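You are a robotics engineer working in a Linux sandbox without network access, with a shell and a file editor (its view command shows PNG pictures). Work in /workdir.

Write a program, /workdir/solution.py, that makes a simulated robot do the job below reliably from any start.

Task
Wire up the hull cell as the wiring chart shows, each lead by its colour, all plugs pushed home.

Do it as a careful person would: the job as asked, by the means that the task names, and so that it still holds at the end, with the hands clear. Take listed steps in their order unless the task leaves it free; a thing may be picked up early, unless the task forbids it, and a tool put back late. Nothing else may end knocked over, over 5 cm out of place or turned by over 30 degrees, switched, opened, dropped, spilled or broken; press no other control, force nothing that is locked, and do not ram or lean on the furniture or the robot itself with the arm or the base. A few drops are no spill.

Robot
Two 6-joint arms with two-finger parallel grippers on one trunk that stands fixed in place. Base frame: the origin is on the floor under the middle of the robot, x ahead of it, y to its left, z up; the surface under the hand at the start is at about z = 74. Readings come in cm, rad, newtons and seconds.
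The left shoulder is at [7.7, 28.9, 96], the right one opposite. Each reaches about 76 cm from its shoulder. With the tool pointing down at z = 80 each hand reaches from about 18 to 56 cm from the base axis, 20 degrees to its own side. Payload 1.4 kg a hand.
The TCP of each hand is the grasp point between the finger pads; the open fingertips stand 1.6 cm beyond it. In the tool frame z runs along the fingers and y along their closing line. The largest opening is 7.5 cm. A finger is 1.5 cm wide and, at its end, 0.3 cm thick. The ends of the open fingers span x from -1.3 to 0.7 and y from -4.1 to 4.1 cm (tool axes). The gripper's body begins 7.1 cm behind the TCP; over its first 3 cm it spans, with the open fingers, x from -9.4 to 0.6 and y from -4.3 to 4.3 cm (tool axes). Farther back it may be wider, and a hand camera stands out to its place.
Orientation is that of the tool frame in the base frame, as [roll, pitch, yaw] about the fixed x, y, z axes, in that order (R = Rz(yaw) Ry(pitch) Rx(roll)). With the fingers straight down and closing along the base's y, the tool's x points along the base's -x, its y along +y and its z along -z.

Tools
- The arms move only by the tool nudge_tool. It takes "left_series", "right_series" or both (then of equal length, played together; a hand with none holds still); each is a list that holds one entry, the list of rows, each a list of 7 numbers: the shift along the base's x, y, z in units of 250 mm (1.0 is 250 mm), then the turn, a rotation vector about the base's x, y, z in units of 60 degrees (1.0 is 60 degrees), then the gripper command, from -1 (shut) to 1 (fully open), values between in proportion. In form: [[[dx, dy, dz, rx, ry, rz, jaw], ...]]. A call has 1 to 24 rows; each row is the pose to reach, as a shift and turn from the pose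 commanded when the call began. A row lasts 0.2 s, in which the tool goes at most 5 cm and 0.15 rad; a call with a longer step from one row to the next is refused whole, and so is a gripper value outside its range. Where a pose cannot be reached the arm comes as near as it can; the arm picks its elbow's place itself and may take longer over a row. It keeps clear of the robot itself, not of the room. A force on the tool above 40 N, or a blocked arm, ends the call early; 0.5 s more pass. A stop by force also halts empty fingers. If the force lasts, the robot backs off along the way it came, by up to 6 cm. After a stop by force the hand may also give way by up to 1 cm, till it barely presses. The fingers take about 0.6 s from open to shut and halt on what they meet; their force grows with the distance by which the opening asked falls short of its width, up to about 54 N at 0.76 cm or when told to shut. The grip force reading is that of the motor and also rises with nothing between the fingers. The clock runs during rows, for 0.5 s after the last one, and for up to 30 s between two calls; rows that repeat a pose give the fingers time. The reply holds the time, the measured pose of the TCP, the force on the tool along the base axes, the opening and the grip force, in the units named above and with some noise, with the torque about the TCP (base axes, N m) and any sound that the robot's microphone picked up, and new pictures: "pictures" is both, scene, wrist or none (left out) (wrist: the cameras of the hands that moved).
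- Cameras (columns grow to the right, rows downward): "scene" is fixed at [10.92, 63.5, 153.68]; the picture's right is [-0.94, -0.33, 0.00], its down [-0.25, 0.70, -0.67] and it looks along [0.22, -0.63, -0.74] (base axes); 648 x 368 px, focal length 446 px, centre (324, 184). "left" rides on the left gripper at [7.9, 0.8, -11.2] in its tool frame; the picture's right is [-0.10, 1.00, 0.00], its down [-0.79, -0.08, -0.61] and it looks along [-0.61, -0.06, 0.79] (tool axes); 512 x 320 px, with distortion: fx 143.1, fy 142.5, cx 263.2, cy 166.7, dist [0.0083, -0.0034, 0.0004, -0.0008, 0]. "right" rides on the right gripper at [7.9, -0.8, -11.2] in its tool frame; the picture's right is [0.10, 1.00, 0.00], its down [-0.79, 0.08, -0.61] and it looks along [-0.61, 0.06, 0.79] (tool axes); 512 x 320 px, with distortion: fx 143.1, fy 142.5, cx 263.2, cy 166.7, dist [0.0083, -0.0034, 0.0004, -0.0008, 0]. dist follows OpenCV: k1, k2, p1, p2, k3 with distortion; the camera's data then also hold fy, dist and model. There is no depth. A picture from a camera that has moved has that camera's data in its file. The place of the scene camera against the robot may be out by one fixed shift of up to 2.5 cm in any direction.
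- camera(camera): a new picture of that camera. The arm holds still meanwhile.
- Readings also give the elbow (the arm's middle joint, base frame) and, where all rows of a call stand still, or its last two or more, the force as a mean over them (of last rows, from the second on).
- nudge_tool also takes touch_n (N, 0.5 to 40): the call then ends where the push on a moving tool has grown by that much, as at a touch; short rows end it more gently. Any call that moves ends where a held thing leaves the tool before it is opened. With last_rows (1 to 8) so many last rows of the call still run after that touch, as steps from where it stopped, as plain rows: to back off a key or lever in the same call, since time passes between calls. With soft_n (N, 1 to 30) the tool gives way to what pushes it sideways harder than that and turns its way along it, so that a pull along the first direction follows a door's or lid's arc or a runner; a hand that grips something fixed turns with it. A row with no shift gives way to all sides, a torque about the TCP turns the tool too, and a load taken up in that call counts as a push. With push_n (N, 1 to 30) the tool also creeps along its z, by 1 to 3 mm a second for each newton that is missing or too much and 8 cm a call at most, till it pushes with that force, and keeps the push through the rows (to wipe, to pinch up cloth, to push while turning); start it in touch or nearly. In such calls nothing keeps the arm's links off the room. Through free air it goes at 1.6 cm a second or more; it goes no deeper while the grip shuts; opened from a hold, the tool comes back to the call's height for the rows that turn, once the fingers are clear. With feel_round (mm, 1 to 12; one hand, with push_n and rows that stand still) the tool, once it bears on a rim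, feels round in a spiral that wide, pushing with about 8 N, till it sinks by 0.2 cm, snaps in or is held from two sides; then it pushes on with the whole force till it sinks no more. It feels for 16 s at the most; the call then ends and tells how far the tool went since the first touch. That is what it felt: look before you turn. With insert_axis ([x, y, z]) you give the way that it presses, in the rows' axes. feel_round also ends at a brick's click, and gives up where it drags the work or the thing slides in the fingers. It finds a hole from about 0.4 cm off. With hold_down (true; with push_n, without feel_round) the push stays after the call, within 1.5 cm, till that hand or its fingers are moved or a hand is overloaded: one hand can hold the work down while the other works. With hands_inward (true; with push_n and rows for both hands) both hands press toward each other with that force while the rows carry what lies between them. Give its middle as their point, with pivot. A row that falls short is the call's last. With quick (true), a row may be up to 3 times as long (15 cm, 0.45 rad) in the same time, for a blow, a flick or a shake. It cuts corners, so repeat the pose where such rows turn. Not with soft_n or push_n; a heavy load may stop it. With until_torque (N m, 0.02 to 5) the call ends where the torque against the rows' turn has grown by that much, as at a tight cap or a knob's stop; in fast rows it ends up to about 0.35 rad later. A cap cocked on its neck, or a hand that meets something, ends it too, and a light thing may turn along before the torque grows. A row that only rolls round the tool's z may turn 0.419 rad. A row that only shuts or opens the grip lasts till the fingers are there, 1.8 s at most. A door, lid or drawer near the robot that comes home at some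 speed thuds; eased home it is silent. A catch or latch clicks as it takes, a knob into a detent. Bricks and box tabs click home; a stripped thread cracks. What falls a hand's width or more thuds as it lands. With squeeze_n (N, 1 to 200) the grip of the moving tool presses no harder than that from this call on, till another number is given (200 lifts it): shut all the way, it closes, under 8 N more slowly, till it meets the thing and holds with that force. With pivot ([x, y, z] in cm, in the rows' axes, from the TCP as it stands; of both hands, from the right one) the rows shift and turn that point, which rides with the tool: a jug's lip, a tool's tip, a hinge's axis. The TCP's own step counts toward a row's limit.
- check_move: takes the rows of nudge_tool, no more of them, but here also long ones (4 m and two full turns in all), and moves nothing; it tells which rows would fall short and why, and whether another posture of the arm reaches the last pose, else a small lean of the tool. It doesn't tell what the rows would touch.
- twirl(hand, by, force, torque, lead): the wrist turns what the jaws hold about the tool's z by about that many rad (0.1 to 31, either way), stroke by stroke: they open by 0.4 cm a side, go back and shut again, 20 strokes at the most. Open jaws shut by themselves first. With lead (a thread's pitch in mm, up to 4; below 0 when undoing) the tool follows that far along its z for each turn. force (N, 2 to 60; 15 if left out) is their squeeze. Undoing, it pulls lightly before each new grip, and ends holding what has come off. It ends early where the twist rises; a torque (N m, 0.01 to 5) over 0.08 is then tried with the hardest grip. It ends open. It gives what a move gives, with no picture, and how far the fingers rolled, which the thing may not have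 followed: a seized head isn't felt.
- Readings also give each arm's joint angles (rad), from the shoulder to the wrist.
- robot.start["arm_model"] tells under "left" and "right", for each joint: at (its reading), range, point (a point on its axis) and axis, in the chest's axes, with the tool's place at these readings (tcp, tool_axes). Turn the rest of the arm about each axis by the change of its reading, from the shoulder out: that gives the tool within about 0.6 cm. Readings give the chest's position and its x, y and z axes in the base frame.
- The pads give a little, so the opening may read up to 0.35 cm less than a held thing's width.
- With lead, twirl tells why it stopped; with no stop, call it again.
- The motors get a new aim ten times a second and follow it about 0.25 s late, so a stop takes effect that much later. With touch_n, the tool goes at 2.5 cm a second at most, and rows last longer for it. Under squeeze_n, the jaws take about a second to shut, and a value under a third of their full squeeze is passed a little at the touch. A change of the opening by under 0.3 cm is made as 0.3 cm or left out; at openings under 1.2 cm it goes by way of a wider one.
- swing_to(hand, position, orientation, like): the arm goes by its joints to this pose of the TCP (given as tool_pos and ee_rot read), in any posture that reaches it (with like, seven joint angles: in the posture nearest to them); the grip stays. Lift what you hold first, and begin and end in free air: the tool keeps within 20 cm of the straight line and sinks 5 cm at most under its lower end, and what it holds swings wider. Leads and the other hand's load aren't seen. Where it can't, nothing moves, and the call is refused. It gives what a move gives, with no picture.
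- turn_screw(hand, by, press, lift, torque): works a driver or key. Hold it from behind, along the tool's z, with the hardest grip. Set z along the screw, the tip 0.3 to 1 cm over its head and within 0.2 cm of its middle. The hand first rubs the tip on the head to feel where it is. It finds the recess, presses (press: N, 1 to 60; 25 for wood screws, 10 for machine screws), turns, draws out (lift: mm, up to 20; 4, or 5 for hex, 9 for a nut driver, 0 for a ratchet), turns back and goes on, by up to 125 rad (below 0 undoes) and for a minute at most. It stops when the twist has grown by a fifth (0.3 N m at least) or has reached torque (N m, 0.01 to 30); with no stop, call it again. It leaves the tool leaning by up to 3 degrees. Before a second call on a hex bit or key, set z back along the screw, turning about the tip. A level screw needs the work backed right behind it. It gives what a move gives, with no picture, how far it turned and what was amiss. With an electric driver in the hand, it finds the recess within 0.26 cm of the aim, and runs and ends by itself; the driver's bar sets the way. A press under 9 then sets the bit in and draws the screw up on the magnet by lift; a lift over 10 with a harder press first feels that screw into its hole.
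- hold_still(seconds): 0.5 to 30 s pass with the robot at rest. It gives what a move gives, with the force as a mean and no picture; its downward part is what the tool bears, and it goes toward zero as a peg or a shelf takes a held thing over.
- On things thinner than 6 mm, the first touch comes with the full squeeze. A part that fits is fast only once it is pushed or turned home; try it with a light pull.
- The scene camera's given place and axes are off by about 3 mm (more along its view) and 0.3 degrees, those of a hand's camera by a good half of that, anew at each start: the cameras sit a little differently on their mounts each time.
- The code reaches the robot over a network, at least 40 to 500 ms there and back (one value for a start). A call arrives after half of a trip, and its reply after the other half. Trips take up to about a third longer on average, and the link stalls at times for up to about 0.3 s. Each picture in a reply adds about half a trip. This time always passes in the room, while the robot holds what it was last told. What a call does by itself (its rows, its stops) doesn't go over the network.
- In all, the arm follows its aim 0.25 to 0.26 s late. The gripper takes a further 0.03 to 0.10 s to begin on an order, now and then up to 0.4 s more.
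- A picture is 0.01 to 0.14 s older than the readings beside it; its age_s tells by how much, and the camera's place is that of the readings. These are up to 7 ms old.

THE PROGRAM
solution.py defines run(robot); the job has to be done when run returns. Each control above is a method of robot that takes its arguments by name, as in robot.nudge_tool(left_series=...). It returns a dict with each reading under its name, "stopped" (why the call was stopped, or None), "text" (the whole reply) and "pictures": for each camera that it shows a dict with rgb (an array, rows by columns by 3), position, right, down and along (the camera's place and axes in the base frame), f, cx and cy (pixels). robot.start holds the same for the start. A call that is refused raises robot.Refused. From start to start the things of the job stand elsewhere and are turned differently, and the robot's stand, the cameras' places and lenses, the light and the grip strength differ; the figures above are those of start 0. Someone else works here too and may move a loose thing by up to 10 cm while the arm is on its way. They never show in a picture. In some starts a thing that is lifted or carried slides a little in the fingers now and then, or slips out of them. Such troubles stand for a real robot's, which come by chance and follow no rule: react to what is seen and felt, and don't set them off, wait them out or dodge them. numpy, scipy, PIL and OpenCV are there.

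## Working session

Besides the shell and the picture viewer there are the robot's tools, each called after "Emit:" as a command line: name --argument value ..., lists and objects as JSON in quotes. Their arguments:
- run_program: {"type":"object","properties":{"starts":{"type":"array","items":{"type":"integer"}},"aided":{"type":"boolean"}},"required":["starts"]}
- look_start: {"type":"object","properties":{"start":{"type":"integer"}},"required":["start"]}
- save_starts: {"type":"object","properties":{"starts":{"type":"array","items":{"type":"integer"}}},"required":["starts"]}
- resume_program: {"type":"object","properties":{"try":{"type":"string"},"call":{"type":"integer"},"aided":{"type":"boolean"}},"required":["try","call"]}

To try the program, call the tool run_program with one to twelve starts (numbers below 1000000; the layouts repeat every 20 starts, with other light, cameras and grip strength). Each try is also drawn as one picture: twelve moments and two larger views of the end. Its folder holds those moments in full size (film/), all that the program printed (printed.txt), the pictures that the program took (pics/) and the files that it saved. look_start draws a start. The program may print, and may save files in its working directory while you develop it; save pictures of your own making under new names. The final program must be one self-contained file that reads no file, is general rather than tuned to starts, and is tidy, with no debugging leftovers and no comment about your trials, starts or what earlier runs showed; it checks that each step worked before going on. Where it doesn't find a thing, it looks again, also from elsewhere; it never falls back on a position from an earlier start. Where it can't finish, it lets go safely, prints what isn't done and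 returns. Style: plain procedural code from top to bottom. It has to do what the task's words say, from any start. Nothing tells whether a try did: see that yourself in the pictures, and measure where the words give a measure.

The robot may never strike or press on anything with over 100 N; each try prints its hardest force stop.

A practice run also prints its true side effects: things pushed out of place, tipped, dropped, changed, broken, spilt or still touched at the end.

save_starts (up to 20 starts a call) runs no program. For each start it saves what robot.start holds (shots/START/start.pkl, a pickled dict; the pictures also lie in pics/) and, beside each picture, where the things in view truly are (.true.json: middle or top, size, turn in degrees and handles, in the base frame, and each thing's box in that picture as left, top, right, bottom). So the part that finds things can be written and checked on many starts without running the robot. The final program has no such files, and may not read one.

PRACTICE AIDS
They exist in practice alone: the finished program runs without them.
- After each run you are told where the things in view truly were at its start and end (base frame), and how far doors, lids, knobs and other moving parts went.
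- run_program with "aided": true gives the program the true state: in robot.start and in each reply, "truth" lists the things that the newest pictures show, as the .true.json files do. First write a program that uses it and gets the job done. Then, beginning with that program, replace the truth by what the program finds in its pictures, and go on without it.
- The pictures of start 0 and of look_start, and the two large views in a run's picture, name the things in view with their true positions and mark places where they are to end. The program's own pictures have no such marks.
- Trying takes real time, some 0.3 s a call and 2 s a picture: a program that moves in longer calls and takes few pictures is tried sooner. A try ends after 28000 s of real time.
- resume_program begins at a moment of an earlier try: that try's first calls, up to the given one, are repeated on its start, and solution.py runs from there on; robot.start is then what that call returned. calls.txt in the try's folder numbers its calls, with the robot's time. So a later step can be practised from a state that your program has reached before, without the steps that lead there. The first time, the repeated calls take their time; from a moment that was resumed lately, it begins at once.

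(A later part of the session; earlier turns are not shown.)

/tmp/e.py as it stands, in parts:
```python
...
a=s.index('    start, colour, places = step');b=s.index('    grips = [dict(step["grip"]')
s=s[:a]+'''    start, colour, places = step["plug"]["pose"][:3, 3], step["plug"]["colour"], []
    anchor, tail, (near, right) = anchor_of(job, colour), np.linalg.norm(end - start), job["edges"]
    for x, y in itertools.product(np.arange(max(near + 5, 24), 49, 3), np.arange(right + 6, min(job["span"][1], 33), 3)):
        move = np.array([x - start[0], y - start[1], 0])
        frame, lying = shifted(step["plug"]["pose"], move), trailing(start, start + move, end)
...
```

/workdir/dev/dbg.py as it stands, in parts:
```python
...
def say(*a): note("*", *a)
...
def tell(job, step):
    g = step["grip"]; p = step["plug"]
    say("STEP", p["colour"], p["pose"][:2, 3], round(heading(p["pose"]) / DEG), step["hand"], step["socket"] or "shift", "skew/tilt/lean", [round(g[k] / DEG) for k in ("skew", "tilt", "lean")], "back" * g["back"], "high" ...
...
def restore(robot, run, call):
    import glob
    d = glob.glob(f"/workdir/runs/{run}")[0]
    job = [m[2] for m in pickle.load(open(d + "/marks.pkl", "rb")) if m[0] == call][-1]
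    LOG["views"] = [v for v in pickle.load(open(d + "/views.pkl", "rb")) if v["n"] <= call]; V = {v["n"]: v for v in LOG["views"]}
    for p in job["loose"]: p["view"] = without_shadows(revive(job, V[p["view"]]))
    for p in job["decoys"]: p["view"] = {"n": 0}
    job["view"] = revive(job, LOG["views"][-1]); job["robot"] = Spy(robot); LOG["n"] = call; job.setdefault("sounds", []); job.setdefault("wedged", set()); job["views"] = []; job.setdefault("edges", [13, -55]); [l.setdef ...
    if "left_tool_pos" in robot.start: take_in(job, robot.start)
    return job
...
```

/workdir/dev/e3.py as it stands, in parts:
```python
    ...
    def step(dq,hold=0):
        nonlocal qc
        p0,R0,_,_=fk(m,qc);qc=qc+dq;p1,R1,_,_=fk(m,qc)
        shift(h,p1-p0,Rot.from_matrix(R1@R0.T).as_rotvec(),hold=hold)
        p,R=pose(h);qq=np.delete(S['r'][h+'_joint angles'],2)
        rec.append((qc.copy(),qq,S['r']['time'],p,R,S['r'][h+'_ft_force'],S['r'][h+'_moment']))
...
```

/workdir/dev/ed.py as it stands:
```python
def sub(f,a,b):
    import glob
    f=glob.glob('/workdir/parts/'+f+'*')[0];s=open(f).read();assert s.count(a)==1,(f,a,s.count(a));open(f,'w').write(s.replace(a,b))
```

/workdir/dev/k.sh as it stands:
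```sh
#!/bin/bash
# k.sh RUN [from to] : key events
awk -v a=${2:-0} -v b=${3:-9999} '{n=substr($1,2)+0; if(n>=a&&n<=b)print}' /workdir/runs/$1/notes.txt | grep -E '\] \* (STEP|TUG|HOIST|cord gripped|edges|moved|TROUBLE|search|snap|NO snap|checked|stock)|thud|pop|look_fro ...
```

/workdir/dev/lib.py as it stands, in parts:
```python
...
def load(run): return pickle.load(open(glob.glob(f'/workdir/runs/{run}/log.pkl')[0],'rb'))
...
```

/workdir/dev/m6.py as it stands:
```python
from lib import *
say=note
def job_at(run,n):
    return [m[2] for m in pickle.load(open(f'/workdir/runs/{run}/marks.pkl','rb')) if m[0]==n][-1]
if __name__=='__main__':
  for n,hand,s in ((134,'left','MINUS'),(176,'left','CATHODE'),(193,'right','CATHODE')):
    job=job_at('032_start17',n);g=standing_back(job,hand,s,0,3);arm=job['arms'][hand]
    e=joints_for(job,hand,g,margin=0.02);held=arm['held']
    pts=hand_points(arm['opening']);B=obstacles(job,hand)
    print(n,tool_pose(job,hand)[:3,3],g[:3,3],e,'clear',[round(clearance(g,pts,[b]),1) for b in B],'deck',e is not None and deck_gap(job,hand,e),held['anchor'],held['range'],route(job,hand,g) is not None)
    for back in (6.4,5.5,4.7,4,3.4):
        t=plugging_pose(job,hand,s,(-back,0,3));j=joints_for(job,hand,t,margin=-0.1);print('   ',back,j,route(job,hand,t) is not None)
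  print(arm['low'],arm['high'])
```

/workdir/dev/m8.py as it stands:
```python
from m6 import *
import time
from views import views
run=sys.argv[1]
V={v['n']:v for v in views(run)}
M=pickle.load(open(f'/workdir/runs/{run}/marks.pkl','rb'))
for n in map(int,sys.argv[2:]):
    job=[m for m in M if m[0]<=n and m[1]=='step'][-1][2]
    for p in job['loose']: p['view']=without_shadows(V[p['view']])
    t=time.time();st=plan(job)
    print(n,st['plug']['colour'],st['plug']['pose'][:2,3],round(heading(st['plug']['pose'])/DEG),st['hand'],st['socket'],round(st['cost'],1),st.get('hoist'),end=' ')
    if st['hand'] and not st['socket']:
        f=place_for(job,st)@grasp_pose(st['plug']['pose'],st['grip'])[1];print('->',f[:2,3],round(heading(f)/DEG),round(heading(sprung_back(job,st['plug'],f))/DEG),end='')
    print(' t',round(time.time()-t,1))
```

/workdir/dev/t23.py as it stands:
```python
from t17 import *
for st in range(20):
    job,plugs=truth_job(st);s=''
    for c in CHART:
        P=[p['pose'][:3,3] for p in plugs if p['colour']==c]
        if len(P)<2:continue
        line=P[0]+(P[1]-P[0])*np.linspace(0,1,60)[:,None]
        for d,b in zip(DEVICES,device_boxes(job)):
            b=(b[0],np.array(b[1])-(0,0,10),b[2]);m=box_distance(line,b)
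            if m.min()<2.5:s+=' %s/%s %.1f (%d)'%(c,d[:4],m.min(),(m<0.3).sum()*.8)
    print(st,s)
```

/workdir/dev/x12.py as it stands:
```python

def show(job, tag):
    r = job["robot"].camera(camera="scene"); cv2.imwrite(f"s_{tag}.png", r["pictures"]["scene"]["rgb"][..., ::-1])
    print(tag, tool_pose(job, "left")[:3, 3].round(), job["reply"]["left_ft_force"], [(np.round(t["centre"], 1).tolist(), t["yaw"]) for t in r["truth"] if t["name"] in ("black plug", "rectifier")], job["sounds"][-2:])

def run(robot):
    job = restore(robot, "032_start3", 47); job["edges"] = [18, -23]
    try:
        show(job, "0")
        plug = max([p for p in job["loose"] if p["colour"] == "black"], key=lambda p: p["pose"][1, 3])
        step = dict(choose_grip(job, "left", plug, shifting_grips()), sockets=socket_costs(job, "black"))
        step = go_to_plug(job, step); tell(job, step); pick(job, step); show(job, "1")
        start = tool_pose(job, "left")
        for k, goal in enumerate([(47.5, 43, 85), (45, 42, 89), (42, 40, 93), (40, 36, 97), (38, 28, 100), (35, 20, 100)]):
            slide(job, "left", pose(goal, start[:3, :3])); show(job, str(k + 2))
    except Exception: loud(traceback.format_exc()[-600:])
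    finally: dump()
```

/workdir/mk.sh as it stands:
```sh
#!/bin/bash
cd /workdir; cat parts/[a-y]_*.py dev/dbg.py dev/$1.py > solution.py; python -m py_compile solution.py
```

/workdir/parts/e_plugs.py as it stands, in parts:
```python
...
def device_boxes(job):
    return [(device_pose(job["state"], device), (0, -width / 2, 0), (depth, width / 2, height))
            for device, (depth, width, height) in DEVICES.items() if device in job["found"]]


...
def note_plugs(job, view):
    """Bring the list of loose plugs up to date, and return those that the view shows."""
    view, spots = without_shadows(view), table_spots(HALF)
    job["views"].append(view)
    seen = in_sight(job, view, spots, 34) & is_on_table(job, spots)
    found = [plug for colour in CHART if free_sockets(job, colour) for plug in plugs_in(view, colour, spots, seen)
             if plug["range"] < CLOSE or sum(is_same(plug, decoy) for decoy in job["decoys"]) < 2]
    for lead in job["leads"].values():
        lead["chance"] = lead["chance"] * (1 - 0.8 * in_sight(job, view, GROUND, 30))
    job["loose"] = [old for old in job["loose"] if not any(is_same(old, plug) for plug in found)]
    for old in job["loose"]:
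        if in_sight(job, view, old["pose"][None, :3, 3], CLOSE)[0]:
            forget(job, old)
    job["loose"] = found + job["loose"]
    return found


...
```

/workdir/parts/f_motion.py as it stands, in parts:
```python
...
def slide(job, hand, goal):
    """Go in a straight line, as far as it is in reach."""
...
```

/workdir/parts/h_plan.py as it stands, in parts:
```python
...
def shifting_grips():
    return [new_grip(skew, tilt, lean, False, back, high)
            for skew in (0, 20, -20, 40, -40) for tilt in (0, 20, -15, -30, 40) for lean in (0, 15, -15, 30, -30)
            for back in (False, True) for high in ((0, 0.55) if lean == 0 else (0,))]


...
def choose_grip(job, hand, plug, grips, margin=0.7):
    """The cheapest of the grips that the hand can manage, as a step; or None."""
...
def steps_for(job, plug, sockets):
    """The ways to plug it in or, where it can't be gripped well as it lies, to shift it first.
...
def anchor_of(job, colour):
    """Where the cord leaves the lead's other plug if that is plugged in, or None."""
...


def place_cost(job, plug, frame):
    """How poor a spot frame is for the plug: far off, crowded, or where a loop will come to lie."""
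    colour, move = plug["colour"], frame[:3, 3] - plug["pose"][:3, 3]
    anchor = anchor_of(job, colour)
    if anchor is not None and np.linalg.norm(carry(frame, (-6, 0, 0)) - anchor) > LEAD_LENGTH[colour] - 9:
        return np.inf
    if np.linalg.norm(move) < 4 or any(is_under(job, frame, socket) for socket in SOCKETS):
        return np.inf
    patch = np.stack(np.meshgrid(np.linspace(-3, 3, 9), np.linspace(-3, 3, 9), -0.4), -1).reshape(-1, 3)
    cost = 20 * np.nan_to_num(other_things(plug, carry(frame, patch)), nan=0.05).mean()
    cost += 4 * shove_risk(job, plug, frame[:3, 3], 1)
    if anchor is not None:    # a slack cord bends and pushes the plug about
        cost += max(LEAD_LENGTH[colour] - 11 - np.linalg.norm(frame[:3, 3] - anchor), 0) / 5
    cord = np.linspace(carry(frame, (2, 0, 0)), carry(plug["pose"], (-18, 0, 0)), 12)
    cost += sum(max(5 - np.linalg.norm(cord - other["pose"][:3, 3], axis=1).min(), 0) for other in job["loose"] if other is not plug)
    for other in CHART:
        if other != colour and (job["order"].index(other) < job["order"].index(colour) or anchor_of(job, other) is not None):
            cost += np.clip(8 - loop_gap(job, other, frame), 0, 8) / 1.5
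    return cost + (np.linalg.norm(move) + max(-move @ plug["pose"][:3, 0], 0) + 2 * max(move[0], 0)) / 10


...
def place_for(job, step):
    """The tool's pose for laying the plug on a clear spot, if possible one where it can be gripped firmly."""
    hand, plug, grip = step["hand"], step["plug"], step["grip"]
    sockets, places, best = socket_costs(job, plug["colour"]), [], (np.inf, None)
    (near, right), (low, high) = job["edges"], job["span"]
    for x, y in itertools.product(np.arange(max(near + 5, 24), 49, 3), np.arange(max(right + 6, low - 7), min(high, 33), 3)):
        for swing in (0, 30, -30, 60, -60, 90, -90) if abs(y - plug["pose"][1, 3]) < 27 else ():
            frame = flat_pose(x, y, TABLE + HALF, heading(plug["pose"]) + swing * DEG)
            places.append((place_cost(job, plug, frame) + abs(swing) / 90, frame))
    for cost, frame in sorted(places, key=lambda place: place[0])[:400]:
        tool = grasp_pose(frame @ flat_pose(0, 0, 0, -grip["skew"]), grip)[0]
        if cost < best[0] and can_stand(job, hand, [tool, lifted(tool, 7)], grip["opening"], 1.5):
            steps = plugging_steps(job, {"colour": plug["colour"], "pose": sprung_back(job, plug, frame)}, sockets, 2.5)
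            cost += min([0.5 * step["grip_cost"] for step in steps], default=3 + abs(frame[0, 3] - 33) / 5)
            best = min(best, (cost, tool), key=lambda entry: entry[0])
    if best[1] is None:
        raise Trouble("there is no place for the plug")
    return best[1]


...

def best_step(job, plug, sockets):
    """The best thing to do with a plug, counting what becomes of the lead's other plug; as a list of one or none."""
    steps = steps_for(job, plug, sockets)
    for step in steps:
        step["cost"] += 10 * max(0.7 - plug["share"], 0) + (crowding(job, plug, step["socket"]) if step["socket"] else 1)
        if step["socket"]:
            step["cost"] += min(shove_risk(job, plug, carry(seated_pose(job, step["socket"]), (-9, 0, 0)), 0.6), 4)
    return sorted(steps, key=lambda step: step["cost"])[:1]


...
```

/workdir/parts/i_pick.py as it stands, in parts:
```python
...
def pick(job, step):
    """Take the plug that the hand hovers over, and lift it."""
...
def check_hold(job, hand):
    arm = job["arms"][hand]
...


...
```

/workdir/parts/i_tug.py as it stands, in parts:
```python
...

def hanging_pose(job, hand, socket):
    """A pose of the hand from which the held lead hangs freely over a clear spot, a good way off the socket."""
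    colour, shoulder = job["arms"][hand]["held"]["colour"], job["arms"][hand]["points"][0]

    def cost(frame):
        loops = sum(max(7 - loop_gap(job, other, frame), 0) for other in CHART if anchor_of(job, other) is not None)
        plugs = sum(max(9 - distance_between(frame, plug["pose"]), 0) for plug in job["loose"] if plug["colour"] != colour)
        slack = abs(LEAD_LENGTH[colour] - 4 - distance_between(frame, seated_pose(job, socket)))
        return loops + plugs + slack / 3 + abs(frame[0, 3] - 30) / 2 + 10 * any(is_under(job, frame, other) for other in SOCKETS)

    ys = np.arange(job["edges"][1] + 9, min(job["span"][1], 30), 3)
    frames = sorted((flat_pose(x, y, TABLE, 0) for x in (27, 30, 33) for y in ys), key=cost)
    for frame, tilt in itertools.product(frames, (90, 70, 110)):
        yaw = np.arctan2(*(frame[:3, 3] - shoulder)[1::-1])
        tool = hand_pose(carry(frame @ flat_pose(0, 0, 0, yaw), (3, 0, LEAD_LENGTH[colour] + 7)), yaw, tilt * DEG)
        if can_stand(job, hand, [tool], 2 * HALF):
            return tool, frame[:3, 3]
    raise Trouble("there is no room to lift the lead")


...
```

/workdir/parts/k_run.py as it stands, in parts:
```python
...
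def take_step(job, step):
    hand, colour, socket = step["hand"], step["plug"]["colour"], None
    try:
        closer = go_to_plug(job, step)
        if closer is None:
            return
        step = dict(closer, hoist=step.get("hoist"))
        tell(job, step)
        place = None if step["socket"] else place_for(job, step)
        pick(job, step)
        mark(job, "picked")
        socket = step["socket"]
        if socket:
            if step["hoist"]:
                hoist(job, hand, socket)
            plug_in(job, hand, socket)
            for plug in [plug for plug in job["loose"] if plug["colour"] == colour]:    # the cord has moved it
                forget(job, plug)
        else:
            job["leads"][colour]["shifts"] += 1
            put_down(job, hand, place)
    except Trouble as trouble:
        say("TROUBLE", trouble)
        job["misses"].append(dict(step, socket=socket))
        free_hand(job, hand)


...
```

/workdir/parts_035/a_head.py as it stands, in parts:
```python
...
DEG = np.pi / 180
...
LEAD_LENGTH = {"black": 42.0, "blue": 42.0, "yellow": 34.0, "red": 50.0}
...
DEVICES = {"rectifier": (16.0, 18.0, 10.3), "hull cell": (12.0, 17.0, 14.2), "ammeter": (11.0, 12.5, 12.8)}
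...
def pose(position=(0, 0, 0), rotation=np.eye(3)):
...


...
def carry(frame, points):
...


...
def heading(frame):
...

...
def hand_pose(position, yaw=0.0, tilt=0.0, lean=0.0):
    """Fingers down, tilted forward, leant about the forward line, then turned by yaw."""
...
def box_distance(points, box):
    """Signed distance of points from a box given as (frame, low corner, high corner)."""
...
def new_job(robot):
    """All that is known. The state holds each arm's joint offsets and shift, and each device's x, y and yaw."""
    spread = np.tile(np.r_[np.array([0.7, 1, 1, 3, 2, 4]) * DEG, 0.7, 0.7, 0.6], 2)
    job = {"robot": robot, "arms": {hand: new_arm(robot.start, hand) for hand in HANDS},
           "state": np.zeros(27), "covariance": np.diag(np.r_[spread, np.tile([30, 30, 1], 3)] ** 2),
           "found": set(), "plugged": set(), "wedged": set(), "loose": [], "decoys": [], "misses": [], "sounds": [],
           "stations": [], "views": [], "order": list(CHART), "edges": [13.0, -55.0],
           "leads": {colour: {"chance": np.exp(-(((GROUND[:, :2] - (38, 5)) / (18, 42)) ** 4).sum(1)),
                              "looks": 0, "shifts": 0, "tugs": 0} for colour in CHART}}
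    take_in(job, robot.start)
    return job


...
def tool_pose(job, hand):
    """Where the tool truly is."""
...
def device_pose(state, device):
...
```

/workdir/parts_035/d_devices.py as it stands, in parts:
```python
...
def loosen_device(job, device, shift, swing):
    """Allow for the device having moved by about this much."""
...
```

Emit:
resume_program --try "032_start3" --call 47 --aided true

```text
start 3: the program ran to its end; ended at 147 s after 27 calls; force stops 0; side effects: hc black lead a is still touched; picture: runs/038_start3/film.png
truly, at the start (base frame, cm): red lead middle [28.5, 11.0, 74.3]; red plug middle [29.1, 38.6, 74.7], turned 62.0 degrees; red plug middle [27.6, -16.7, 74.7], turned 96.0 degrees; yellow lead middle [32.6, 5.1, 74.3]; yellow plug middle [33.3, 24.8, 74.7], turned 121.0 degrees; yellow plug middle [32.1, -14.6, 74.7], turned 98.0 degrees; black lead middle [47.0, 23.0, 74.3]; black plug middle [50.0, 46.5, 74.8], turned 82.0 degrees; black plug middle [43.9, -0.5, 74.7], turned 82.0 degrees; blue lead middle [41.1, 7.7, 74.3]; blue plug middle [41.6, 31.4, 74.7], turned 93.0 degrees; blue plug middle [40.7, -16.0, 74.7], turned 93.0 degrees; rectifier middle [53.9, 31.0, 79.2], turned -83.0 degrees; hull cell middle [53.8, 11.0, 81.1], turned -89.0 degrees; ammeter middle [55.2, -7.6, 80.4], turned -97.0 degrees; green specimen middle [38.5, 56.0, 75.2], turned 58.0 degrees
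truly, at the end (base frame, cm): red lead middle [28.5, 11.0, 74.3]; red plug middle [29.1, 38.6, 74.7], turned 62.0 degrees; red plug middle [27.6, -16.7, 74.7], turned 96.0 degrees; yellow lead middle [32.6, 5.1, 74.3]; yellow plug middle [33.3, 24.8, 74.7], turned 121.0 degrees; yellow plug middle [32.1, -14.6, 74.7], turned 98.0 degrees; black lead middle [41.9, 29.9, 80.8]; black plug middle [36.7, 25.4, 96.1], turned 90.0 degrees; black plug middle [45.3, 19.3, 74.9], turned 86.0 degrees; blue lead middle [41.1, 7.7, 74.3]; blue plug middle [41.6, 31.4, 74.7], turned 93.0 degrees; blue plug middle [40.7, -16.0, 74.7], turned 93.0 degrees; rectifier middle [52.6, 29.8, 79.2], turned -75.0 degrees; hull cell middle [53.8, 10.8, 81.1], turned -88.0 degrees; green specimen middle [38.5, 56.0, 75.2], turned 58.0 degrees; wiring chart middle [74.2, 23.2, 91.8], turned -91.0 degrees
0 [34.  8. 85.] [-3.8, 3.2, 0.3] [([50.0, 46.5, 74.8], 82.0), ([43.9, -0.5, 74.7], 82.0), ([53.9, 31.0, 79.2], -83.0)] []
1 [50. 45. 79.] [-1.4, -3.2, -8.1] [([49.3, 45.2, 77.6], 150.0), ([43.9, -0.5, 74.7], 79.0), ([53.9, 31.0, 79.2], -83.0)] []
2 [48. 43. 81.] [10.6, 1.1, -11.1] [([47.5, 43.2, 80.1], 147.0), ([44.0, -0.2, 74.7], 42.0), ([53.2, 30.3, 79.2], -78.0)] []
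3 [46. 42. 86.] [8.3, 0.8, -8.8] [([45.2, 42.8, 84.8], 106.0), ([44.6, 3.2, 74.7], 41.0), ([53.0, 30.0, 79.2], -76.0)] []
4 [43. 41. 90.] [7.1, 1.4, -12.9] [([43.1, 41.3, 88.7], 94.0), ([45.4, 6.9, 74.7], 145.0), ([53.0, 30.0, 79.2], -76.0)] []
5 [42. 38. 94.] [2.9, 1.8, -13.4] [([41.1, 38.5, 93.2], 92.0), ([45.8, 11.6, 74.7], 154.0), ([52.9, 30.0, 79.2], -76.0)] []
6 [40. 31. 97.] [8.6, 7.0, -12.0] [([39.8, 32.6, 95.7], 90.0), ([45.9, 15.3, 74.7], 32.0), ([52.9, 30.0, 79.2], -76.0)] []
7 [37. 24. 97.] [9.3, 9.2, -9.8] [([36.7, 25.4, 96.1], 90.0), ([45.3, 19.3, 74.9], 86.0), ([52.6, 29.8, 79.2], -75.0)] []
```

```bash
cd /workdir && python - <<'E'
import cv2,numpy as np
ims=[cv2.resize(cv2.imread(f'runs/038_start3/s_{k}.png')[150:340,130:400],None,fx=1.6,fy=1.6,interpolation=cv2.INTER_CUBIC) for k in (0,3,5,7)]
cv2.imwrite('tmp/a.png',np.vstack([np.hstack(ims[:2]),np.hstack(ims[2:])]))
E
```

```text
(no output)
```

View /workdir/tmp/a.png

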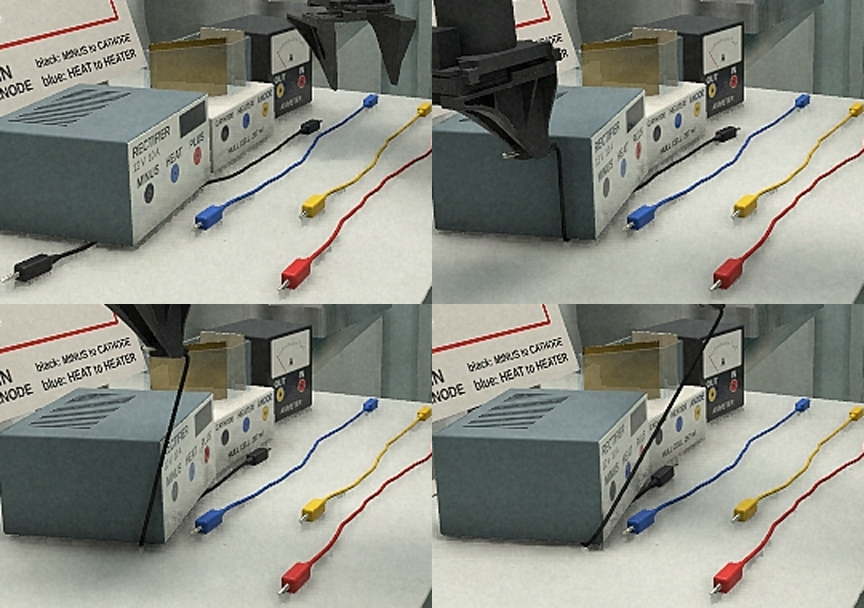

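```bash
cd /workdir && sed -i 's/enumerate(\[(47.5.*\]):/enumerate([(47, 42.5, 84), (43, 41.5, 88), (38, 40, 91), (34, 38, 94), (30, 35, 97), (28, 28, 100), (28, 20, 103)]):/' dev/x12.py && ./mk.sh x12
```

```text
(no output)
```

Emit:
resume_program --try "032_start3" --call 47 --aided true

```text
start 3: the program ran to its end; ended at 138 s after 18 calls; force stops 0; side effects: none; picture: runs/039_start3/film.png
truly, at the start (base frame, cm): red lead middle [28.5, 11.0, 74.3]; red plug middle [29.1, 38.6, 74.7], turned 62.0 degrees; red plug middle [27.6, -16.7, 74.7], turned 96.0 degrees; yellow lead middle [32.6, 5.1, 74.3]; yellow plug middle [33.3, 24.8, 74.7], turned 121.0 degrees; yellow plug middle [32.1, -14.6, 74.7], turned 98.0 degrees; black lead middle [47.0, 23.0, 74.3]; black plug middle [50.0, 46.5, 74.8], turned 82.0 degrees; black plug middle [43.9, -0.5, 74.7], turned 82.0 degrees; blue lead middle [41.1, 7.7, 74.3]; blue plug middle [41.6, 31.4, 74.7], turned 93.0 degrees; blue plug middle [40.7, -16.0, 74.7], turned 93.0 degrees; rectifier middle [53.9, 31.0, 79.2], turned -83.0 degrees; hull cell middle [53.8, 11.0, 81.1], turned -89.0 degrees; ammeter middle [55.2, -7.6, 80.4], turned -97.0 degrees; green specimen middle [38.5, 56.0, 75.2], turned 58.0 degrees
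truly, at the end (base frame, cm): red lead middle [28.5, 11.0, 74.3]; red plug middle [29.1, 38.6, 74.7], turned 62.0 degrees; red plug middle [27.6, -16.7, 74.7], turned 96.0 degrees; yellow lead middle [32.6, 5.1, 74.3]; yellow plug middle [33.3, 24.8, 74.7], turned 121.0 degrees; yellow plug middle [32.1, -14.6, 74.7], turned 98.0 degrees; black lead middle [45.2, 26.0, 74.3]; black plug middle [36.0, 44.2, 75.0], turned 35.0 degrees; black plug middle [44.5, 2.8, 74.7], turned 153.0 degrees; blue lead middle [41.1, 7.7, 74.3]; blue plug middle [41.6, 31.4, 74.7], turned 92.0 degrees; blue plug middle [40.7, -16.0, 74.7], turned 93.0 degrees; rectifier middle [53.0, 30.0, 79.2], turned -76.0 degrees; green specimen middle [45.5, 56.0, 75.2], turned -53.0 degrees; green specimen middle [38.5, 56.0, 75.2], turned 58.0 degrees; black specimen middle [52.5, 56.0, 75.2], turned 21.0 degrees
0 [34.  8. 85.] [-4.6, 2.4, 0.5] [([50.0, 46.5, 74.8], 82.0), ([43.9, -0.5, 74.7], 82.0), ([53.9, 31.0, 79.2], -83.0)] []
1 [50. 45. 79.] [-3.9, -4.2, -7.5] [([49.4, 45.1, 77.6], 144.0), ([43.9, -0.5, 74.7], 81.0), ([53.9, 31.0, 79.2], -83.0)] []
2 [47. 42. 81.] [9.6, 1.3, -11.5] [([47.0, 43.0, 79.6], 135.0), ([43.9, -0.5, 74.7], 82.0), ([53.3, 30.3, 79.2], -78.0)] []
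[65] ile "solution.py", line 946, in slide
    return follow(job, hand, path)
  File "solution.py", line 936, in follow
    drive(job, hand, aims)
    ~~~~~^^^^^^^^^^^^^^^^^
  File "solution.py", line 923, in drive
    nudge(job, hand, [difference(frame, frames[first]) for frame in frames[first + 1:first + 25]])
    ~~~~~^^^^^^^^^^^^^^^^^^^^^^^^^^^^^^^^^^^^^^^^^^^^^^^^^^^^^^^^^^^^^^^^^^^^^^^^^^^^^^^^^^^^^^^^^
  File "solution.py", line 908, in nudge
    raise Trouble(str(why))
<run_path>.Trouble: stopped in row 6 (left hand): the held thing left the tool; the commanded pose is now the measured one
```

```bash
cd /workdir && python - <<'E'
s=open('dev/x12.py').read()
import re
s=re.sub(r'enumerate\(\[\(47.*\]\):','enumerate([(46, 43.5, 82), (43.5, 43.5, 85.5), (41, 43.5, 89), (38, 43, 92), (35, 42, 95), (32, 40, 97), (30, 34, 100), (30, 24, 103)]):',s)
s=s.replace('choose_grip(job, "left", plug, shifting_grips())','choose_grip(job, "left", plug, shifting_grips())').replace('tell(job, step); pick(job, step)','step["grip"]["bite"] = 0.6; tell(job, step); pick(job, step)')
open('dev/x12.py','w').write(s)
E
./mk.sh x12
```

```text
(no output)
```

Emit:
resume_program --try "032_start3" --call 47 --aided true

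```text
start 3: the program ran to its end; ended at 150 s after 31 calls; force stops 0; side effects: hc black lead a is still touched; picture: runs/040_start3/film.png
truly, at the start (base frame, cm): red lead middle [28.5, 11.0, 74.3]; red plug middle [29.1, 38.6, 74.7], turned 62.0 degrees; red plug middle [27.6, -16.7, 74.7], turned 96.0 degrees; yellow lead middle [32.6, 5.1, 74.3]; yellow plug middle [33.3, 24.8, 74.7], turned 121.0 degrees; yellow plug middle [32.1, -14.6, 74.7], turned 98.0 degrees; black lead middle [47.0, 23.0, 74.3]; black plug middle [50.0, 46.5, 74.8], turned 82.0 degrees; black plug middle [43.9, -0.5, 74.7], turned 82.0 degrees; blue lead middle [41.1, 7.7, 74.3]; blue plug middle [41.6, 31.4, 74.7], turned 93.0 degrees; blue plug middle [40.7, -16.0, 74.7], turned 93.0 degrees; rectifier middle [53.9, 31.0, 79.2], turned -83.0 degrees; hull cell middle [53.8, 11.0, 81.1], turned -89.0 degrees; ammeter middle [55.2, -7.6, 80.4], turned -97.0 degrees; green specimen middle [38.5, 56.0, 75.2], turned 58.0 degrees
truly, at the end (base frame, cm): red lead middle [28.5, 11.0, 74.3]; red plug middle [29.1, 38.6, 74.7], turned 62.0 degrees; red plug middle [27.6, -16.7, 74.7], turned 96.0 degrees; yellow lead middle [32.6, 5.1, 74.3]; yellow plug middle [33.3, 24.8, 74.7], turned 121.0 degrees; yellow plug middle [32.1, -14.6, 74.7], turned 98.0 degrees; black lead middle [40.8, 31.8, 82.1]; black plug middle [33.7, 30.7, 98.6], turned 77.0 degrees; black plug middle [44.8, 20.6, 75.0], turned 84.0 degrees; blue lead middle [41.1, 7.7, 74.3]; blue plug middle [41.6, 31.4, 74.7], turned 88.0 degrees; blue plug middle [40.7, -16.0, 74.7], turned 91.0 degrees; rectifier middle [52.5, 29.9, 79.2], turned -75.0 degrees; hull cell middle [53.8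, 10.9, 81.1], turned -89.0 degrees; green specimen middle [38.5, 56.0, 75.2], turned 58.0 degrees; green specimen middle [45.5, 56.0, 75.2], turned -53.0 degrees
0 [34.  8. 85.] [-4.6, 2.4, 0.5] [([50.0, 46.5, 74.8], 82.0), ([43.9, -0.5, 74.7], 82.0), ([53.9, 31.0, 79.2], -83.0)] []
1 [50. 44. 79.] [2.9, -1.2, -7.9] [([49.4, 45.1, 77.5], 145.0), ([43.9, -0.5, 74.7], 84.0), ([53.9, 31.0, 79.2], -83.0)] []
2 [46. 44. 82.] [2.4, -0.5, -1.5] [([46.1, 45.0, 80.8], 106.0), ([44.7, 2.7, 74.7], 144.0), ([53.3, 30.4, 79.2], -80.0)] []
3 [45. 43. 83.] [9.9, -0.3, -8.7] [([44.3, 44.4, 82.2], 121.0), ([44.7, 2.7, 74.7], 44.0), ([53.1, 30.2, 79.2], -78.0)] []
4 [43. 43. 86.] [9.3, -2.4, -12.7] [([42.2, 44.3, 85.0], 123.0), ([44.6, 4.5, 74.7], 38.0), ([52.9, 29.9, 79.2], -76.0)] []
5 [40. 43. 89.] [11.6, -1.6, -13.3] [([40.0, 44.3, 88.2], 77.0), ([44.9, 8.0, 74.7], 59.0), ([52.9, 29.9, 79.2], -76.0)] []
6 [38. 43. 93.] [9.9, -1.3, -13.7] [([37.4, 43.9, 91.6], 62.0), ([45.2, 11.7, 74.7], 106.0), ([52.9, 29.9, 79.2], -76.0)] []
7 [36. 41. 95.] [13.1, 1.5, -13.1] [([35.4, 42.7, 93.7], 51.0), ([45.2, 14.2, 74.7], 4.0), ([52.9, 29.9, 79.2], -76.0)] []
8 [34. 36. 98.] [11.3, 4.4, -10.7] [([33.3, 37.3, 97.1], 60.0), ([45.2, 18.2, 74.8], 85.0), ([52.8, 29.9, 79.2], -76.0)] []
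9 [ 34.  29. 100.] [7.4, 7.7, -15.4] [([33.7, 30.7, 98.6], 77.0), ([44.8, 20.6, 75.0], 84.0), ([52.5, 29.9, 79.2], -75.0)] []
```

```bash
cd /workdir && python - <<'E'
import cv2,numpy as np
ims=[cv2.resize(cv2.imread(f'runs/040_start3/s_{k}.png')[190:320,180:350],None,fx=2.6,fy=2.6,interpolation=cv2.INTER_CUBIC) for k in (0,5,7,9)]
cv2.imwrite('tmp/a.png',np.vstack([np.hstack(ims[:2]),np.hstack(ims[2:])]))
E
```

```text
(no output)
```

View /workdir/tmp/a.png

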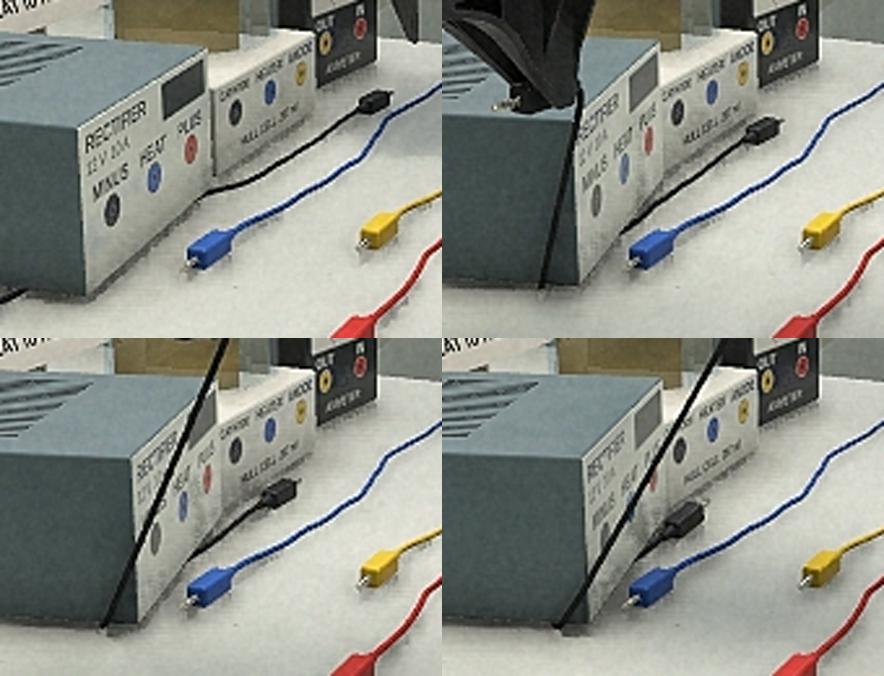

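```bash
cd /workdir && python - <<'E'
s=open('dev/x12.py').read()
import re
s=re.sub(r'enumerate\(\[\(46.*\]\):','enumerate([(46, 43.5, 82), (41, 43.5, 89), (35, 42, 96), (32, 42, 101), (30, 42, 105), (29, 42, 108), (28, 42, 111), (27, 42, 114), (27, 38, 116)]):',s)
s=s.replace('pose(goal, start[:3, :3])','hand_pose(goal, heading(start) + np.pi - min(k, 4) * 15 * DEG, min(k, 5) * 12 * DEG)')
s=s.replace('(np.round(t["centre"], 1).tolist(), t["yaw"])','(np.round(t["centre"], 1).tolist(), t["yaw"], t.get("tilt"))')
open('dev/x12.py','w').write(s)
E
./mk.sh x12; python - <<'E'
import json,glob
for i in (3,4):
  for t in json.load(open(glob.glob(f'/workdir/shots/{i}/pics/*scene*.true.json')[0]))['things']:
    if t['name'] in('rectifier',):print(t)
E
```

```text
{'name': 'rectifier', 'centre': [53.9, 31.0, 79.2], 'size': [18.0, 16.0, 10.3], 'yaw': -83.0, 'tilt': 0, 'foot_top_z': [74.0, 84.4], 'box': [114, 202, 262, 304]}
{'name': 'rectifier', 'centre': [62.8, 22.4, 79.1], 'size': [18.0, 16.0, 10.3], 'yaw': -81.0, 'tilt': 0, 'foot_top_z': [74.0, 84.3], 'box': [133, 190, 263, 299]}
```

Emit:
resume_program --try "032_start3" --call 47 --aided true

```text
start 3: the program ran to its end; ended at 153 s after 33 calls; force stops 0; side effects: hc black lead a is still touched; picture: runs/041_start3/film.png
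truly, at the start (base frame, cm): red lead middle [28.5, 11.0, 74.3]; red plug middle [29.1, 38.6, 74.7], turned 62.0 degrees; red plug middle [27.6, -16.7, 74.7], turned 96.0 degrees; yellow lead middle [32.6, 5.1, 74.3]; yellow plug middle [33.3, 24.8, 74.7], turned 121.0 degrees; yellow plug middle [32.1, -14.6, 74.7], turned 98.0 degrees; black lead middle [47.0, 23.0, 74.3]; black plug middle [50.0, 46.5, 74.8], turned 82.0 degrees; black plug middle [43.9, -0.5, 74.7], turned 82.0 degrees; blue lead middle [41.1, 7.7, 74.3]; blue plug middle [41.6, 31.4, 74.7], turned 93.0 degrees; blue plug middle [40.7, -16.0, 74.7], turned 93.0 degrees; rectifier middle [53.9, 31.0, 79.2], turned -83.0 degrees; hull cell middle [53.8, 11.0, 81.1], turned -89.0 degrees; ammeter middle [55.2, -7.6, 80.4], turned -97.0 degrees; green specimen middle [38.5, 56.0, 75.2], turned 58.0 degrees
truly, at the end (base frame, cm): red lead middle [28.5, 11.0, 74.3]; red plug middle [29.1, 38.6, 74.7], turned 62.0 degrees; red plug middle [27.6, -16.7, 74.7], turned 96.0 degrees; yellow lead middle [32.6, 5.1, 74.3]; yellow plug middle [33.3, 24.8, 74.7], turned 121.0 degrees; yellow plug middle [32.1, -14.6, 74.7], turned 98.0 degrees; black lead middle [33.8, 36.0, 89.0]; black plug middle [26.8, 37.3, 110.6], turned 18.0 degrees; black plug middle [38.2, 29.6, 75.1], turned 47.0 degrees; blue lead middle [39.6, 7.8, 74.3]; blue plug middle [34.8, 30.9, 74.7], turned 125.0 degrees; blue plug middle [40.7, -15.8, 74.7], turned 96.0 degrees; rectifier middle [49.7, 30.1, 79.3], turned -66.0 degrees; green specimen middle [38.5, 56.0, 75.2], turned 58.0 degrees; green specimen middle [45.5, 56.0, 75.2], turned -53.0 degrees
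0 [34.  8. 85.] [-4.6, 2.4, 0.5] [([50.0, 46.5, 74.8], 82.0, 94), ([43.9, -0.5, 74.7], 82.0, 90), ([53.9, 31.0, 79.2], -83.0, 0)] []
1 [50. 44. 79.] [-0.8, -2.9, -8.2] [([49.4, 45.1, 77.6], 139.0, 91), ([43.9, -0.5, 74.7], 82.0, 90), ([53.9, 31.0, 79.2], -83.0, 0)] []
2 [47. 43. 80.] [10.9, -1.1, -10.8] [([47.0, 44.2, 78.4], 63.0, 94), ([43.9, -0.5, 74.7], 103.0, 90), ([53.6, 30.7, 79.2], -81.0, 0)] []
3 [42. 42. 87.] [9.9, -0.3, -10.9] [([42.5, 43.4, 85.9], 58.0, 104), ([44.8, 4.7, 74.7], 61.0, 90), ([53.0, 30.0, 79.2], -76.0, 0)] []
4 [37. 41. 94.] [9.9, -0.9, -12.4] [([37.3, 42.0, 93.8], 44.0, 117), ([45.9, 13.1, 74.7], 150.0, 90), ([53.0, 30.0, 79.2], -76.0, 0)] []
5 [33. 41. 99.] [12.2, -1.8, -11.6] [([33.5, 41.5, 98.7], 30.0, 127), ([45.7, 18.9, 74.9], 88.0, 96), ([52.9, 30.0, 79.2], -76.0, 0)] []
6 [ 30.  40. 102.] [10.5, -1.3, -11.6] [([30.5, 40.9, 102.2], 15.0, 136), ([44.5, 23.0, 75.1], 81.0, 102), ([52.8, 30.0, 79.2], -76.0, 0)] []
7 [ 28.  40. 104.] [11.7, -0.7, -7.3] [([28.7, 40.6, 104.0], 16.0, 145), ([44.0, 25.0, 75.2], 79.0, 106), ([52.7, 30.0, 79.2], -75.0, 0)] []
8 [ 27.  40. 106.] [8.3, -4.2, -18.2] [([27.8, 40.8, 105.7], 16.0, 142), ([42.9, 26.6, 75.2], 74.0, 107), ([52.1, 30.1, 79.2], -74.0, 0)] []
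9 [ 27.  40. 109.] [4.7, -0.7, -18.4] [([26.9, 40.8, 109.2], 15.0, 142), ([39.4, 28.0, 75.2], 62.0, 108), ([49.8, 30.1, 79.2], -66.0, 0)] []
10 [ 26.  37. 111.] [6.8, 1.2, -20.5] [([26.8, 37.3, 110.6], 18.0, 141), ([38.2, 29.6, 75.1], 47.0, 103), ([49.7, 30.1, 79.3], -66.0, 1)] []
```

```bash
cd /workdir/dev && python t23.py | grep '/'; grep -n "anchor_of\|LEAD_LENGTH" ../parts/*.py | cut -c1-170; grep -n "def loosen_device" -A32 ../parts/d_devices.py
```

```text
0  black/rect 0.4 (0)
3  black/rect -3.3 (18) black/hull 1.2 (0)
10  black/hull 0.1 (8)
11  blue/rect 2.4 (0)
13  blue/amme 2.4 (0)
../parts/a_head.py:27:LEAD_LENGTH = {"black": 42.0, "blue": 42.0, "yellow": 34.0, "red": 50.0}
../parts/h_plan.py:127:    y, reach = seated_pose(job, socket)[1, 3], LEAD_LENGTH[plug["colour"]] - 6
../parts/h_plan.py:138:    if anchor_of(job, colour) is not None:
../parts/h_plan.py:140:    behind = plug["pose"] @ flat_pose(-LEAD_LENGTH[colour], 0, 0, np.pi)
../parts/h_plan.py:200:def anchor_of(job, colour):
../parts/h_plan.py:209:    anchor = anchor_of(job, colour)
../parts/h_plan.py:210:    if anchor is not None and np.linalg.norm(carry(frame, (-6, 0, 0)) - anchor) > LEAD_LENGTH[colour] - 9:
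../parts/h_plan.py:218:        cost += max(LEAD_LENGTH[colour] - 11 - np.linalg.norm(frame[:3, 3] - anchor), 0) / 5
../parts/h_plan.py:222:        if other != colour and (job["order"].index(other) < job["order"].index(colour) or anchor_of(job, other) is not None):
../parts/h_plan.py:229:    anchor = anchor_of(job, plug["colour"])
../parts/h_plan.py:290:            best["hoist"] = len(handy) < 2 and anchor_of(job, colour) is None
../parts/i_pick.py:55:    job["arms"][hand]["held"] = {"colour": colour, "grip": grip, "anchor": anchor_of(job, colour), "tail": tail,
../parts/i_pick.py:56:                                 "range": LEAD_LENGTH[colour] - 4 - tail, "from": tool_pose(job, hand)}
../parts/i_tug.py:8:        loops = sum(max(7 - loop_gap(job, other, frame), 0) for other in CHART if anchor_of(job, other) is not None)
../parts/i_tug.py:10:        slack = abs(LEAD_LENGTH[colour] - 4 - distance_between(frame, seated_pose(job, socket)))
../parts/i_tug.py:17:        tool = hand_pose(carry(frame @ flat_pose(0, 0, 0, yaw), (3, 0, LEAD_LENGTH[colour] + 7)), yaw, tilt * DEG)
../parts/i_tug.py:44:    return next(spot for spot in (anchor_of(job, colour), *others, np.array([35, 0, TABLE])) if spot is not None)
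../parts/i_tug.py:77:    anchor, tail, (near, right) = anchor_of(job, colour), np.linalg.norm(end - start), job["edges"]
../parts/i_tug.py:82:            LEAD_LENGTH[colour] - 6 - 1.3 * tail, np.linalg.norm(start - anchor))
171:def loosen_device(job, device, shift, swing):
172-    """Allow for the device having moved by about this much."""
173-    part = device_part(device)
174-    job["covariance"] = job["covariance"].copy()
175-    job["covariance"][part, part] += doubt(shift, shift, swing)
176-
177-
178-def track_device(job, view, device):
179-    """Take the device as having moved if that accounts for more of its sockets in the view."""
180-    for shift, swing, search in ((0.7, 5 * DEG, []), (6, 20 * DEG, [device])):
181-        if sockets_seen(view, device) < len(sockets_of(device)):
182-            trial, again = dict(job, arms={hand: dict(arm) for hand, arm in job["arms"].items()}), dict(view)
183-            loosen_device(trial, device, shift, swing)
184-            sight_sockets(trial, again, search)
185-            if sockets_seen(again, device) > max(sockets_seen(view, device), 1):
186-                say("moved", device, shift, (trial["state"] - job["state"])[device_part(device)])
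187-                job["state"], job["covariance"] = trial["state"], trial["covariance"]
188-                job["arms"][view["hand"]]["slack"] = trial["arms"][view["hand"]]["slack"]
189-                view.update(again)
190-
191-
192-def is_known(job, device):
193-    """Whether the way that the device faces is known well enough for plugging."""
194-    return np.sqrt(np.diag(job["covariance"])[device_part(device)][2]) < 1.0 * DEG
195-
196-
197-def seated_pose(job, socket):
198-    return socket_pose(job["state"], socket) @ pose((-BODY, 0, 0))
199-
200-
```

```bash
cd /workdir/dev && cat > e42.py <<'E'
from ed import sub
sub('a','''"looks": 0, "shifts": 0, "tugs": 0} for''','''"looks": 0, "shifts": 0, "tugs": 0, "caught": None, "drawn": False} for''')
sub('h','''def place_cost(job, plug, frame):''','''def tether(job, colour):
    """The spot where the lead is held fast, or None, and how far its loose plug can go from there."""
    anchor, caught = anchor_of(job, colour), job["leads"][colour]["caught"]
    if anchor is None or caught is None:
        return anchor, LEAD_LENGTH[colour]
    return caught, LEAD_LENGTH[colour] + 4 - np.linalg.norm(caught - anchor)


def place_cost(job, plug, frame):''')
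sub('h','''    anchor = anchor_of(job, colour)
    if anchor is not None and np.linalg.norm(carry(frame, (-6, 0, 0)) - anchor) > LEAD_LENGTH[colour] - 9:''','''    anchor, length = tether(job, colour)
    if anchor is not None and np.linalg.norm(carry(frame, (-6, 0, 0)) - anchor) > length - 9:''')
sub('h','cost += max(LEAD_LENGTH[colour] - 11 -','cost += max(length - 11 -')
sub('h','''    anchor = anchor_of(job, plug["colour"])
    pulls''','''    anchor = tether(job, plug["colour"])[0]
    pulls''')
sub('h','''    (near, right), (low, high) = job["edges"], job["span"]
    for x, y in itertools.product(np.arange(max(near + 5, 24), 49, 3), np.arange(max(right + 6, low - 7), min(high, 33), 3)):''','''    (near, right), (low, high) = job["edges"], job["span"]
    ys = np.arange(max(right + 6, low - 7), min(high, max(33, plug["pose"][1, 3])), 3)
    for x, y in itertools.product(np.arange(max(near + 5, 24), 49, 3), ys):''')
sub('h','''def best_step(job, plug, sockets):
    """The best thing to do with a plug, counting what becomes of the lead's other plug; as a list of one or none."""
    steps = steps_for(job, plug, sockets)
''','''def best_step(job, plug, sockets):
    """The best thing to do with a plug, counting what becomes of the lead's other plug; as a list of one or none.

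    Of a lead that is caught under a device, the short end has to wait.
    """
    caught = job["leads"][plug["colour"]]["caught"]
    waits = caught is not None and anchor_of(job, plug["colour"]) is None and np.linalg.norm(plug["pose"][:3, 3] - caught) < 16
    steps = [] if waits else steps_for(job, plug, sockets)
''')
sub('h','''len(handy) < 2 and anchor_of(job, colour) is None''','''len(handy) < 2 and anchor_of(job, colour) is None and job["leads"][colour]["caught"] is None''')
sub('i_pick','''    job["arms"][hand]["held"] = {"colour": colour, "grip": grip, "anchor": anchor_of(job, colour), "tail": tail,
                                 "range": LEAD_LENGTH[colour] - 4 - tail, "from": tool_pose(job, hand)}''','''    anchor, length = tether(job, colour)
    job["arms"][hand]["held"] = {"colour": colour, "grip": grip, "anchor": anchor, "tail": tail,
                                 "range": length - 4 - tail, "from": tool_pose(job, hand)}''')
sub('i_tug','''    anchor, tail, (near, right) = anchor_of(job, colour), np''','''    (anchor, length), tail, (near, right) = tether(job, colour), np''')
sub('i_tug','''            LEAD_LENGTH[colour] - 6 - 1.3 * tail''','''            length - 6 - 1.3 * tail''')
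sub('i_tug','''def hanging_pose(''','''def find_caught(job):
    """Note of each lead that runs under a device, whose feet hold it there, where its shorter end comes out."""
    for (plug, other), box in itertools.product(itertools.permutations(job["loose"], 2), device_boxes(job)):
        line = np.linspace(plug["pose"][:3, 3], other["pose"][:3, 3], 60)
        depth = box_distance(line + (0, 0, 4), box)
        if plug["colour"] == other["colour"] and depth.min() < -1.7 and 0 < depth.argmin() < 20:
            job["leads"][plug["colour"]]["caught"] = line[np.argmax(depth < 0)]
            say("CAUGHT", plug["colour"], job["leads"][plug["colour"]]["caught"], depth.min())


def draw_through(job, hand):
    """Draw the slack of a caught lead through to the held end. Pulling steeply upward leaves the device standing."""
    held, tool = job["arms"][hand]["held"], tool_pose(job, hand)
    lead, (spot, length) = job["leads"][held["colour"]], tether(job, held["colour"])
    if lead["caught"] is not None and spot is not None and not lead["drawn"]:
        loosen_device(job, min(DEVICES, key=lambda device: np.linalg.norm(device_pose(job["state"], device)[:3, 3] - spot)), 1, 5 * DEG)
        way = np.array([-0.54, 0.1 * np.sign(tool[1, 3] - spot[1]), 0.83])
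        slide(job, hand, pose(spot + (length + 3) * way, tool[:3, :3]))    # the arm gives by about 3 cm
        say("DRAWN", tool_pose(job, hand)[:3, 3], length, job["reply"][hand + "_ft_force"])
        check_hold(job, hand)
        lead["drawn"] = True


def hanging_pose(''')
sub('k','''        socket = step["socket"]
''','''        draw_through(job, hand)
        socket = step["socket"]
''')
sub('k','''    for lead in job["leads"].values():
        lead["looks"] = 0
''','''    find_caught(job)
    for lead in job["leads"].values():
        lead["looks"] = 0
''')
s=open('dbg.py').read().replace('[l.setdefault("tugs", 0) for l in job["leads"].values()]','[l.setdefault(k, d) for l in job["leads"].values() for k, d in (("tugs", 0), ("caught", None), ("drawn", False))]');open('dbg.py','w').write(s)
s=open('m6.py').read().replace("    return [m[2] for m in pickle.load(open(f'/workdir/runs/{run}/marks.pkl','rb')) if m[0]==n][-1]","    return fix([m[2] for m in pickle.load(open(f'/workdir/runs/{run}/marks.pkl','rb')) if m[0]==n][-1])\ndef fix(job):\n    job.setdefault('edges',[18,-23]);[l.setdefault(k, d) for l in job['leads'].values() for k, d in (('tugs', 0), ('caught', None), ('drawn', False))];return job");open('m6.py','w').write(s)
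s=open('m8.py').read().replace("job=[m for m in M if m[0]<=n and m[1]=='step'][-1][2]","job=fix([m for m in M if m[0]<=n and m[1]=='step'][-1][2])\n    if run.endswith('start3'): job['leads']['black']['caught']=np.array([49,39.4,74.7])");open('m8.py','w').write(s)
E
PYTHONPATH=. python e42.py; sed -i 's/STEP|TUG|HOIST|/STEP|TUG|HOIST|CAUGHT|DRAWN|/' k.sh; python m8.py 032_start3 47 76; cd ..; ./mk.sh full; python - <<'E'
import sys;sys.path.insert(0,'dev')
from m6 import *
j=job_at('032_start3',47);find_caught(j);print({c:l['caught'] for c,l in j['leads'].items()},j['span'])
E
```

```text
47 black [44.2  -0.71] -98 left CATHODE 5.9 False  t 0.0
76 black [50.54 45.6 ] 80 left None 3.5 False Traceback (most recent call last):
  File "/workdir/dev/m8.py", line 14, in <module>
    f=place_for(job,st)@grasp_pose(st['plug']['pose'],st['grip'])[1];print('->',f[:2,3],round(heading(f)/DEG),round(heading(sprung_back(job,st['plug'],f))/DEG),end='')
      ~~~~~~~~~^^^^^^^^
  File "parts", line 1376, in place_for
lib.Trouble: there is no place for the plug
Traceback (most recent call last):
  File "<stdin>", line 3, in <module>
  File "parts", line 1558, in find_caught
NameError: name 'say' is not defined
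```

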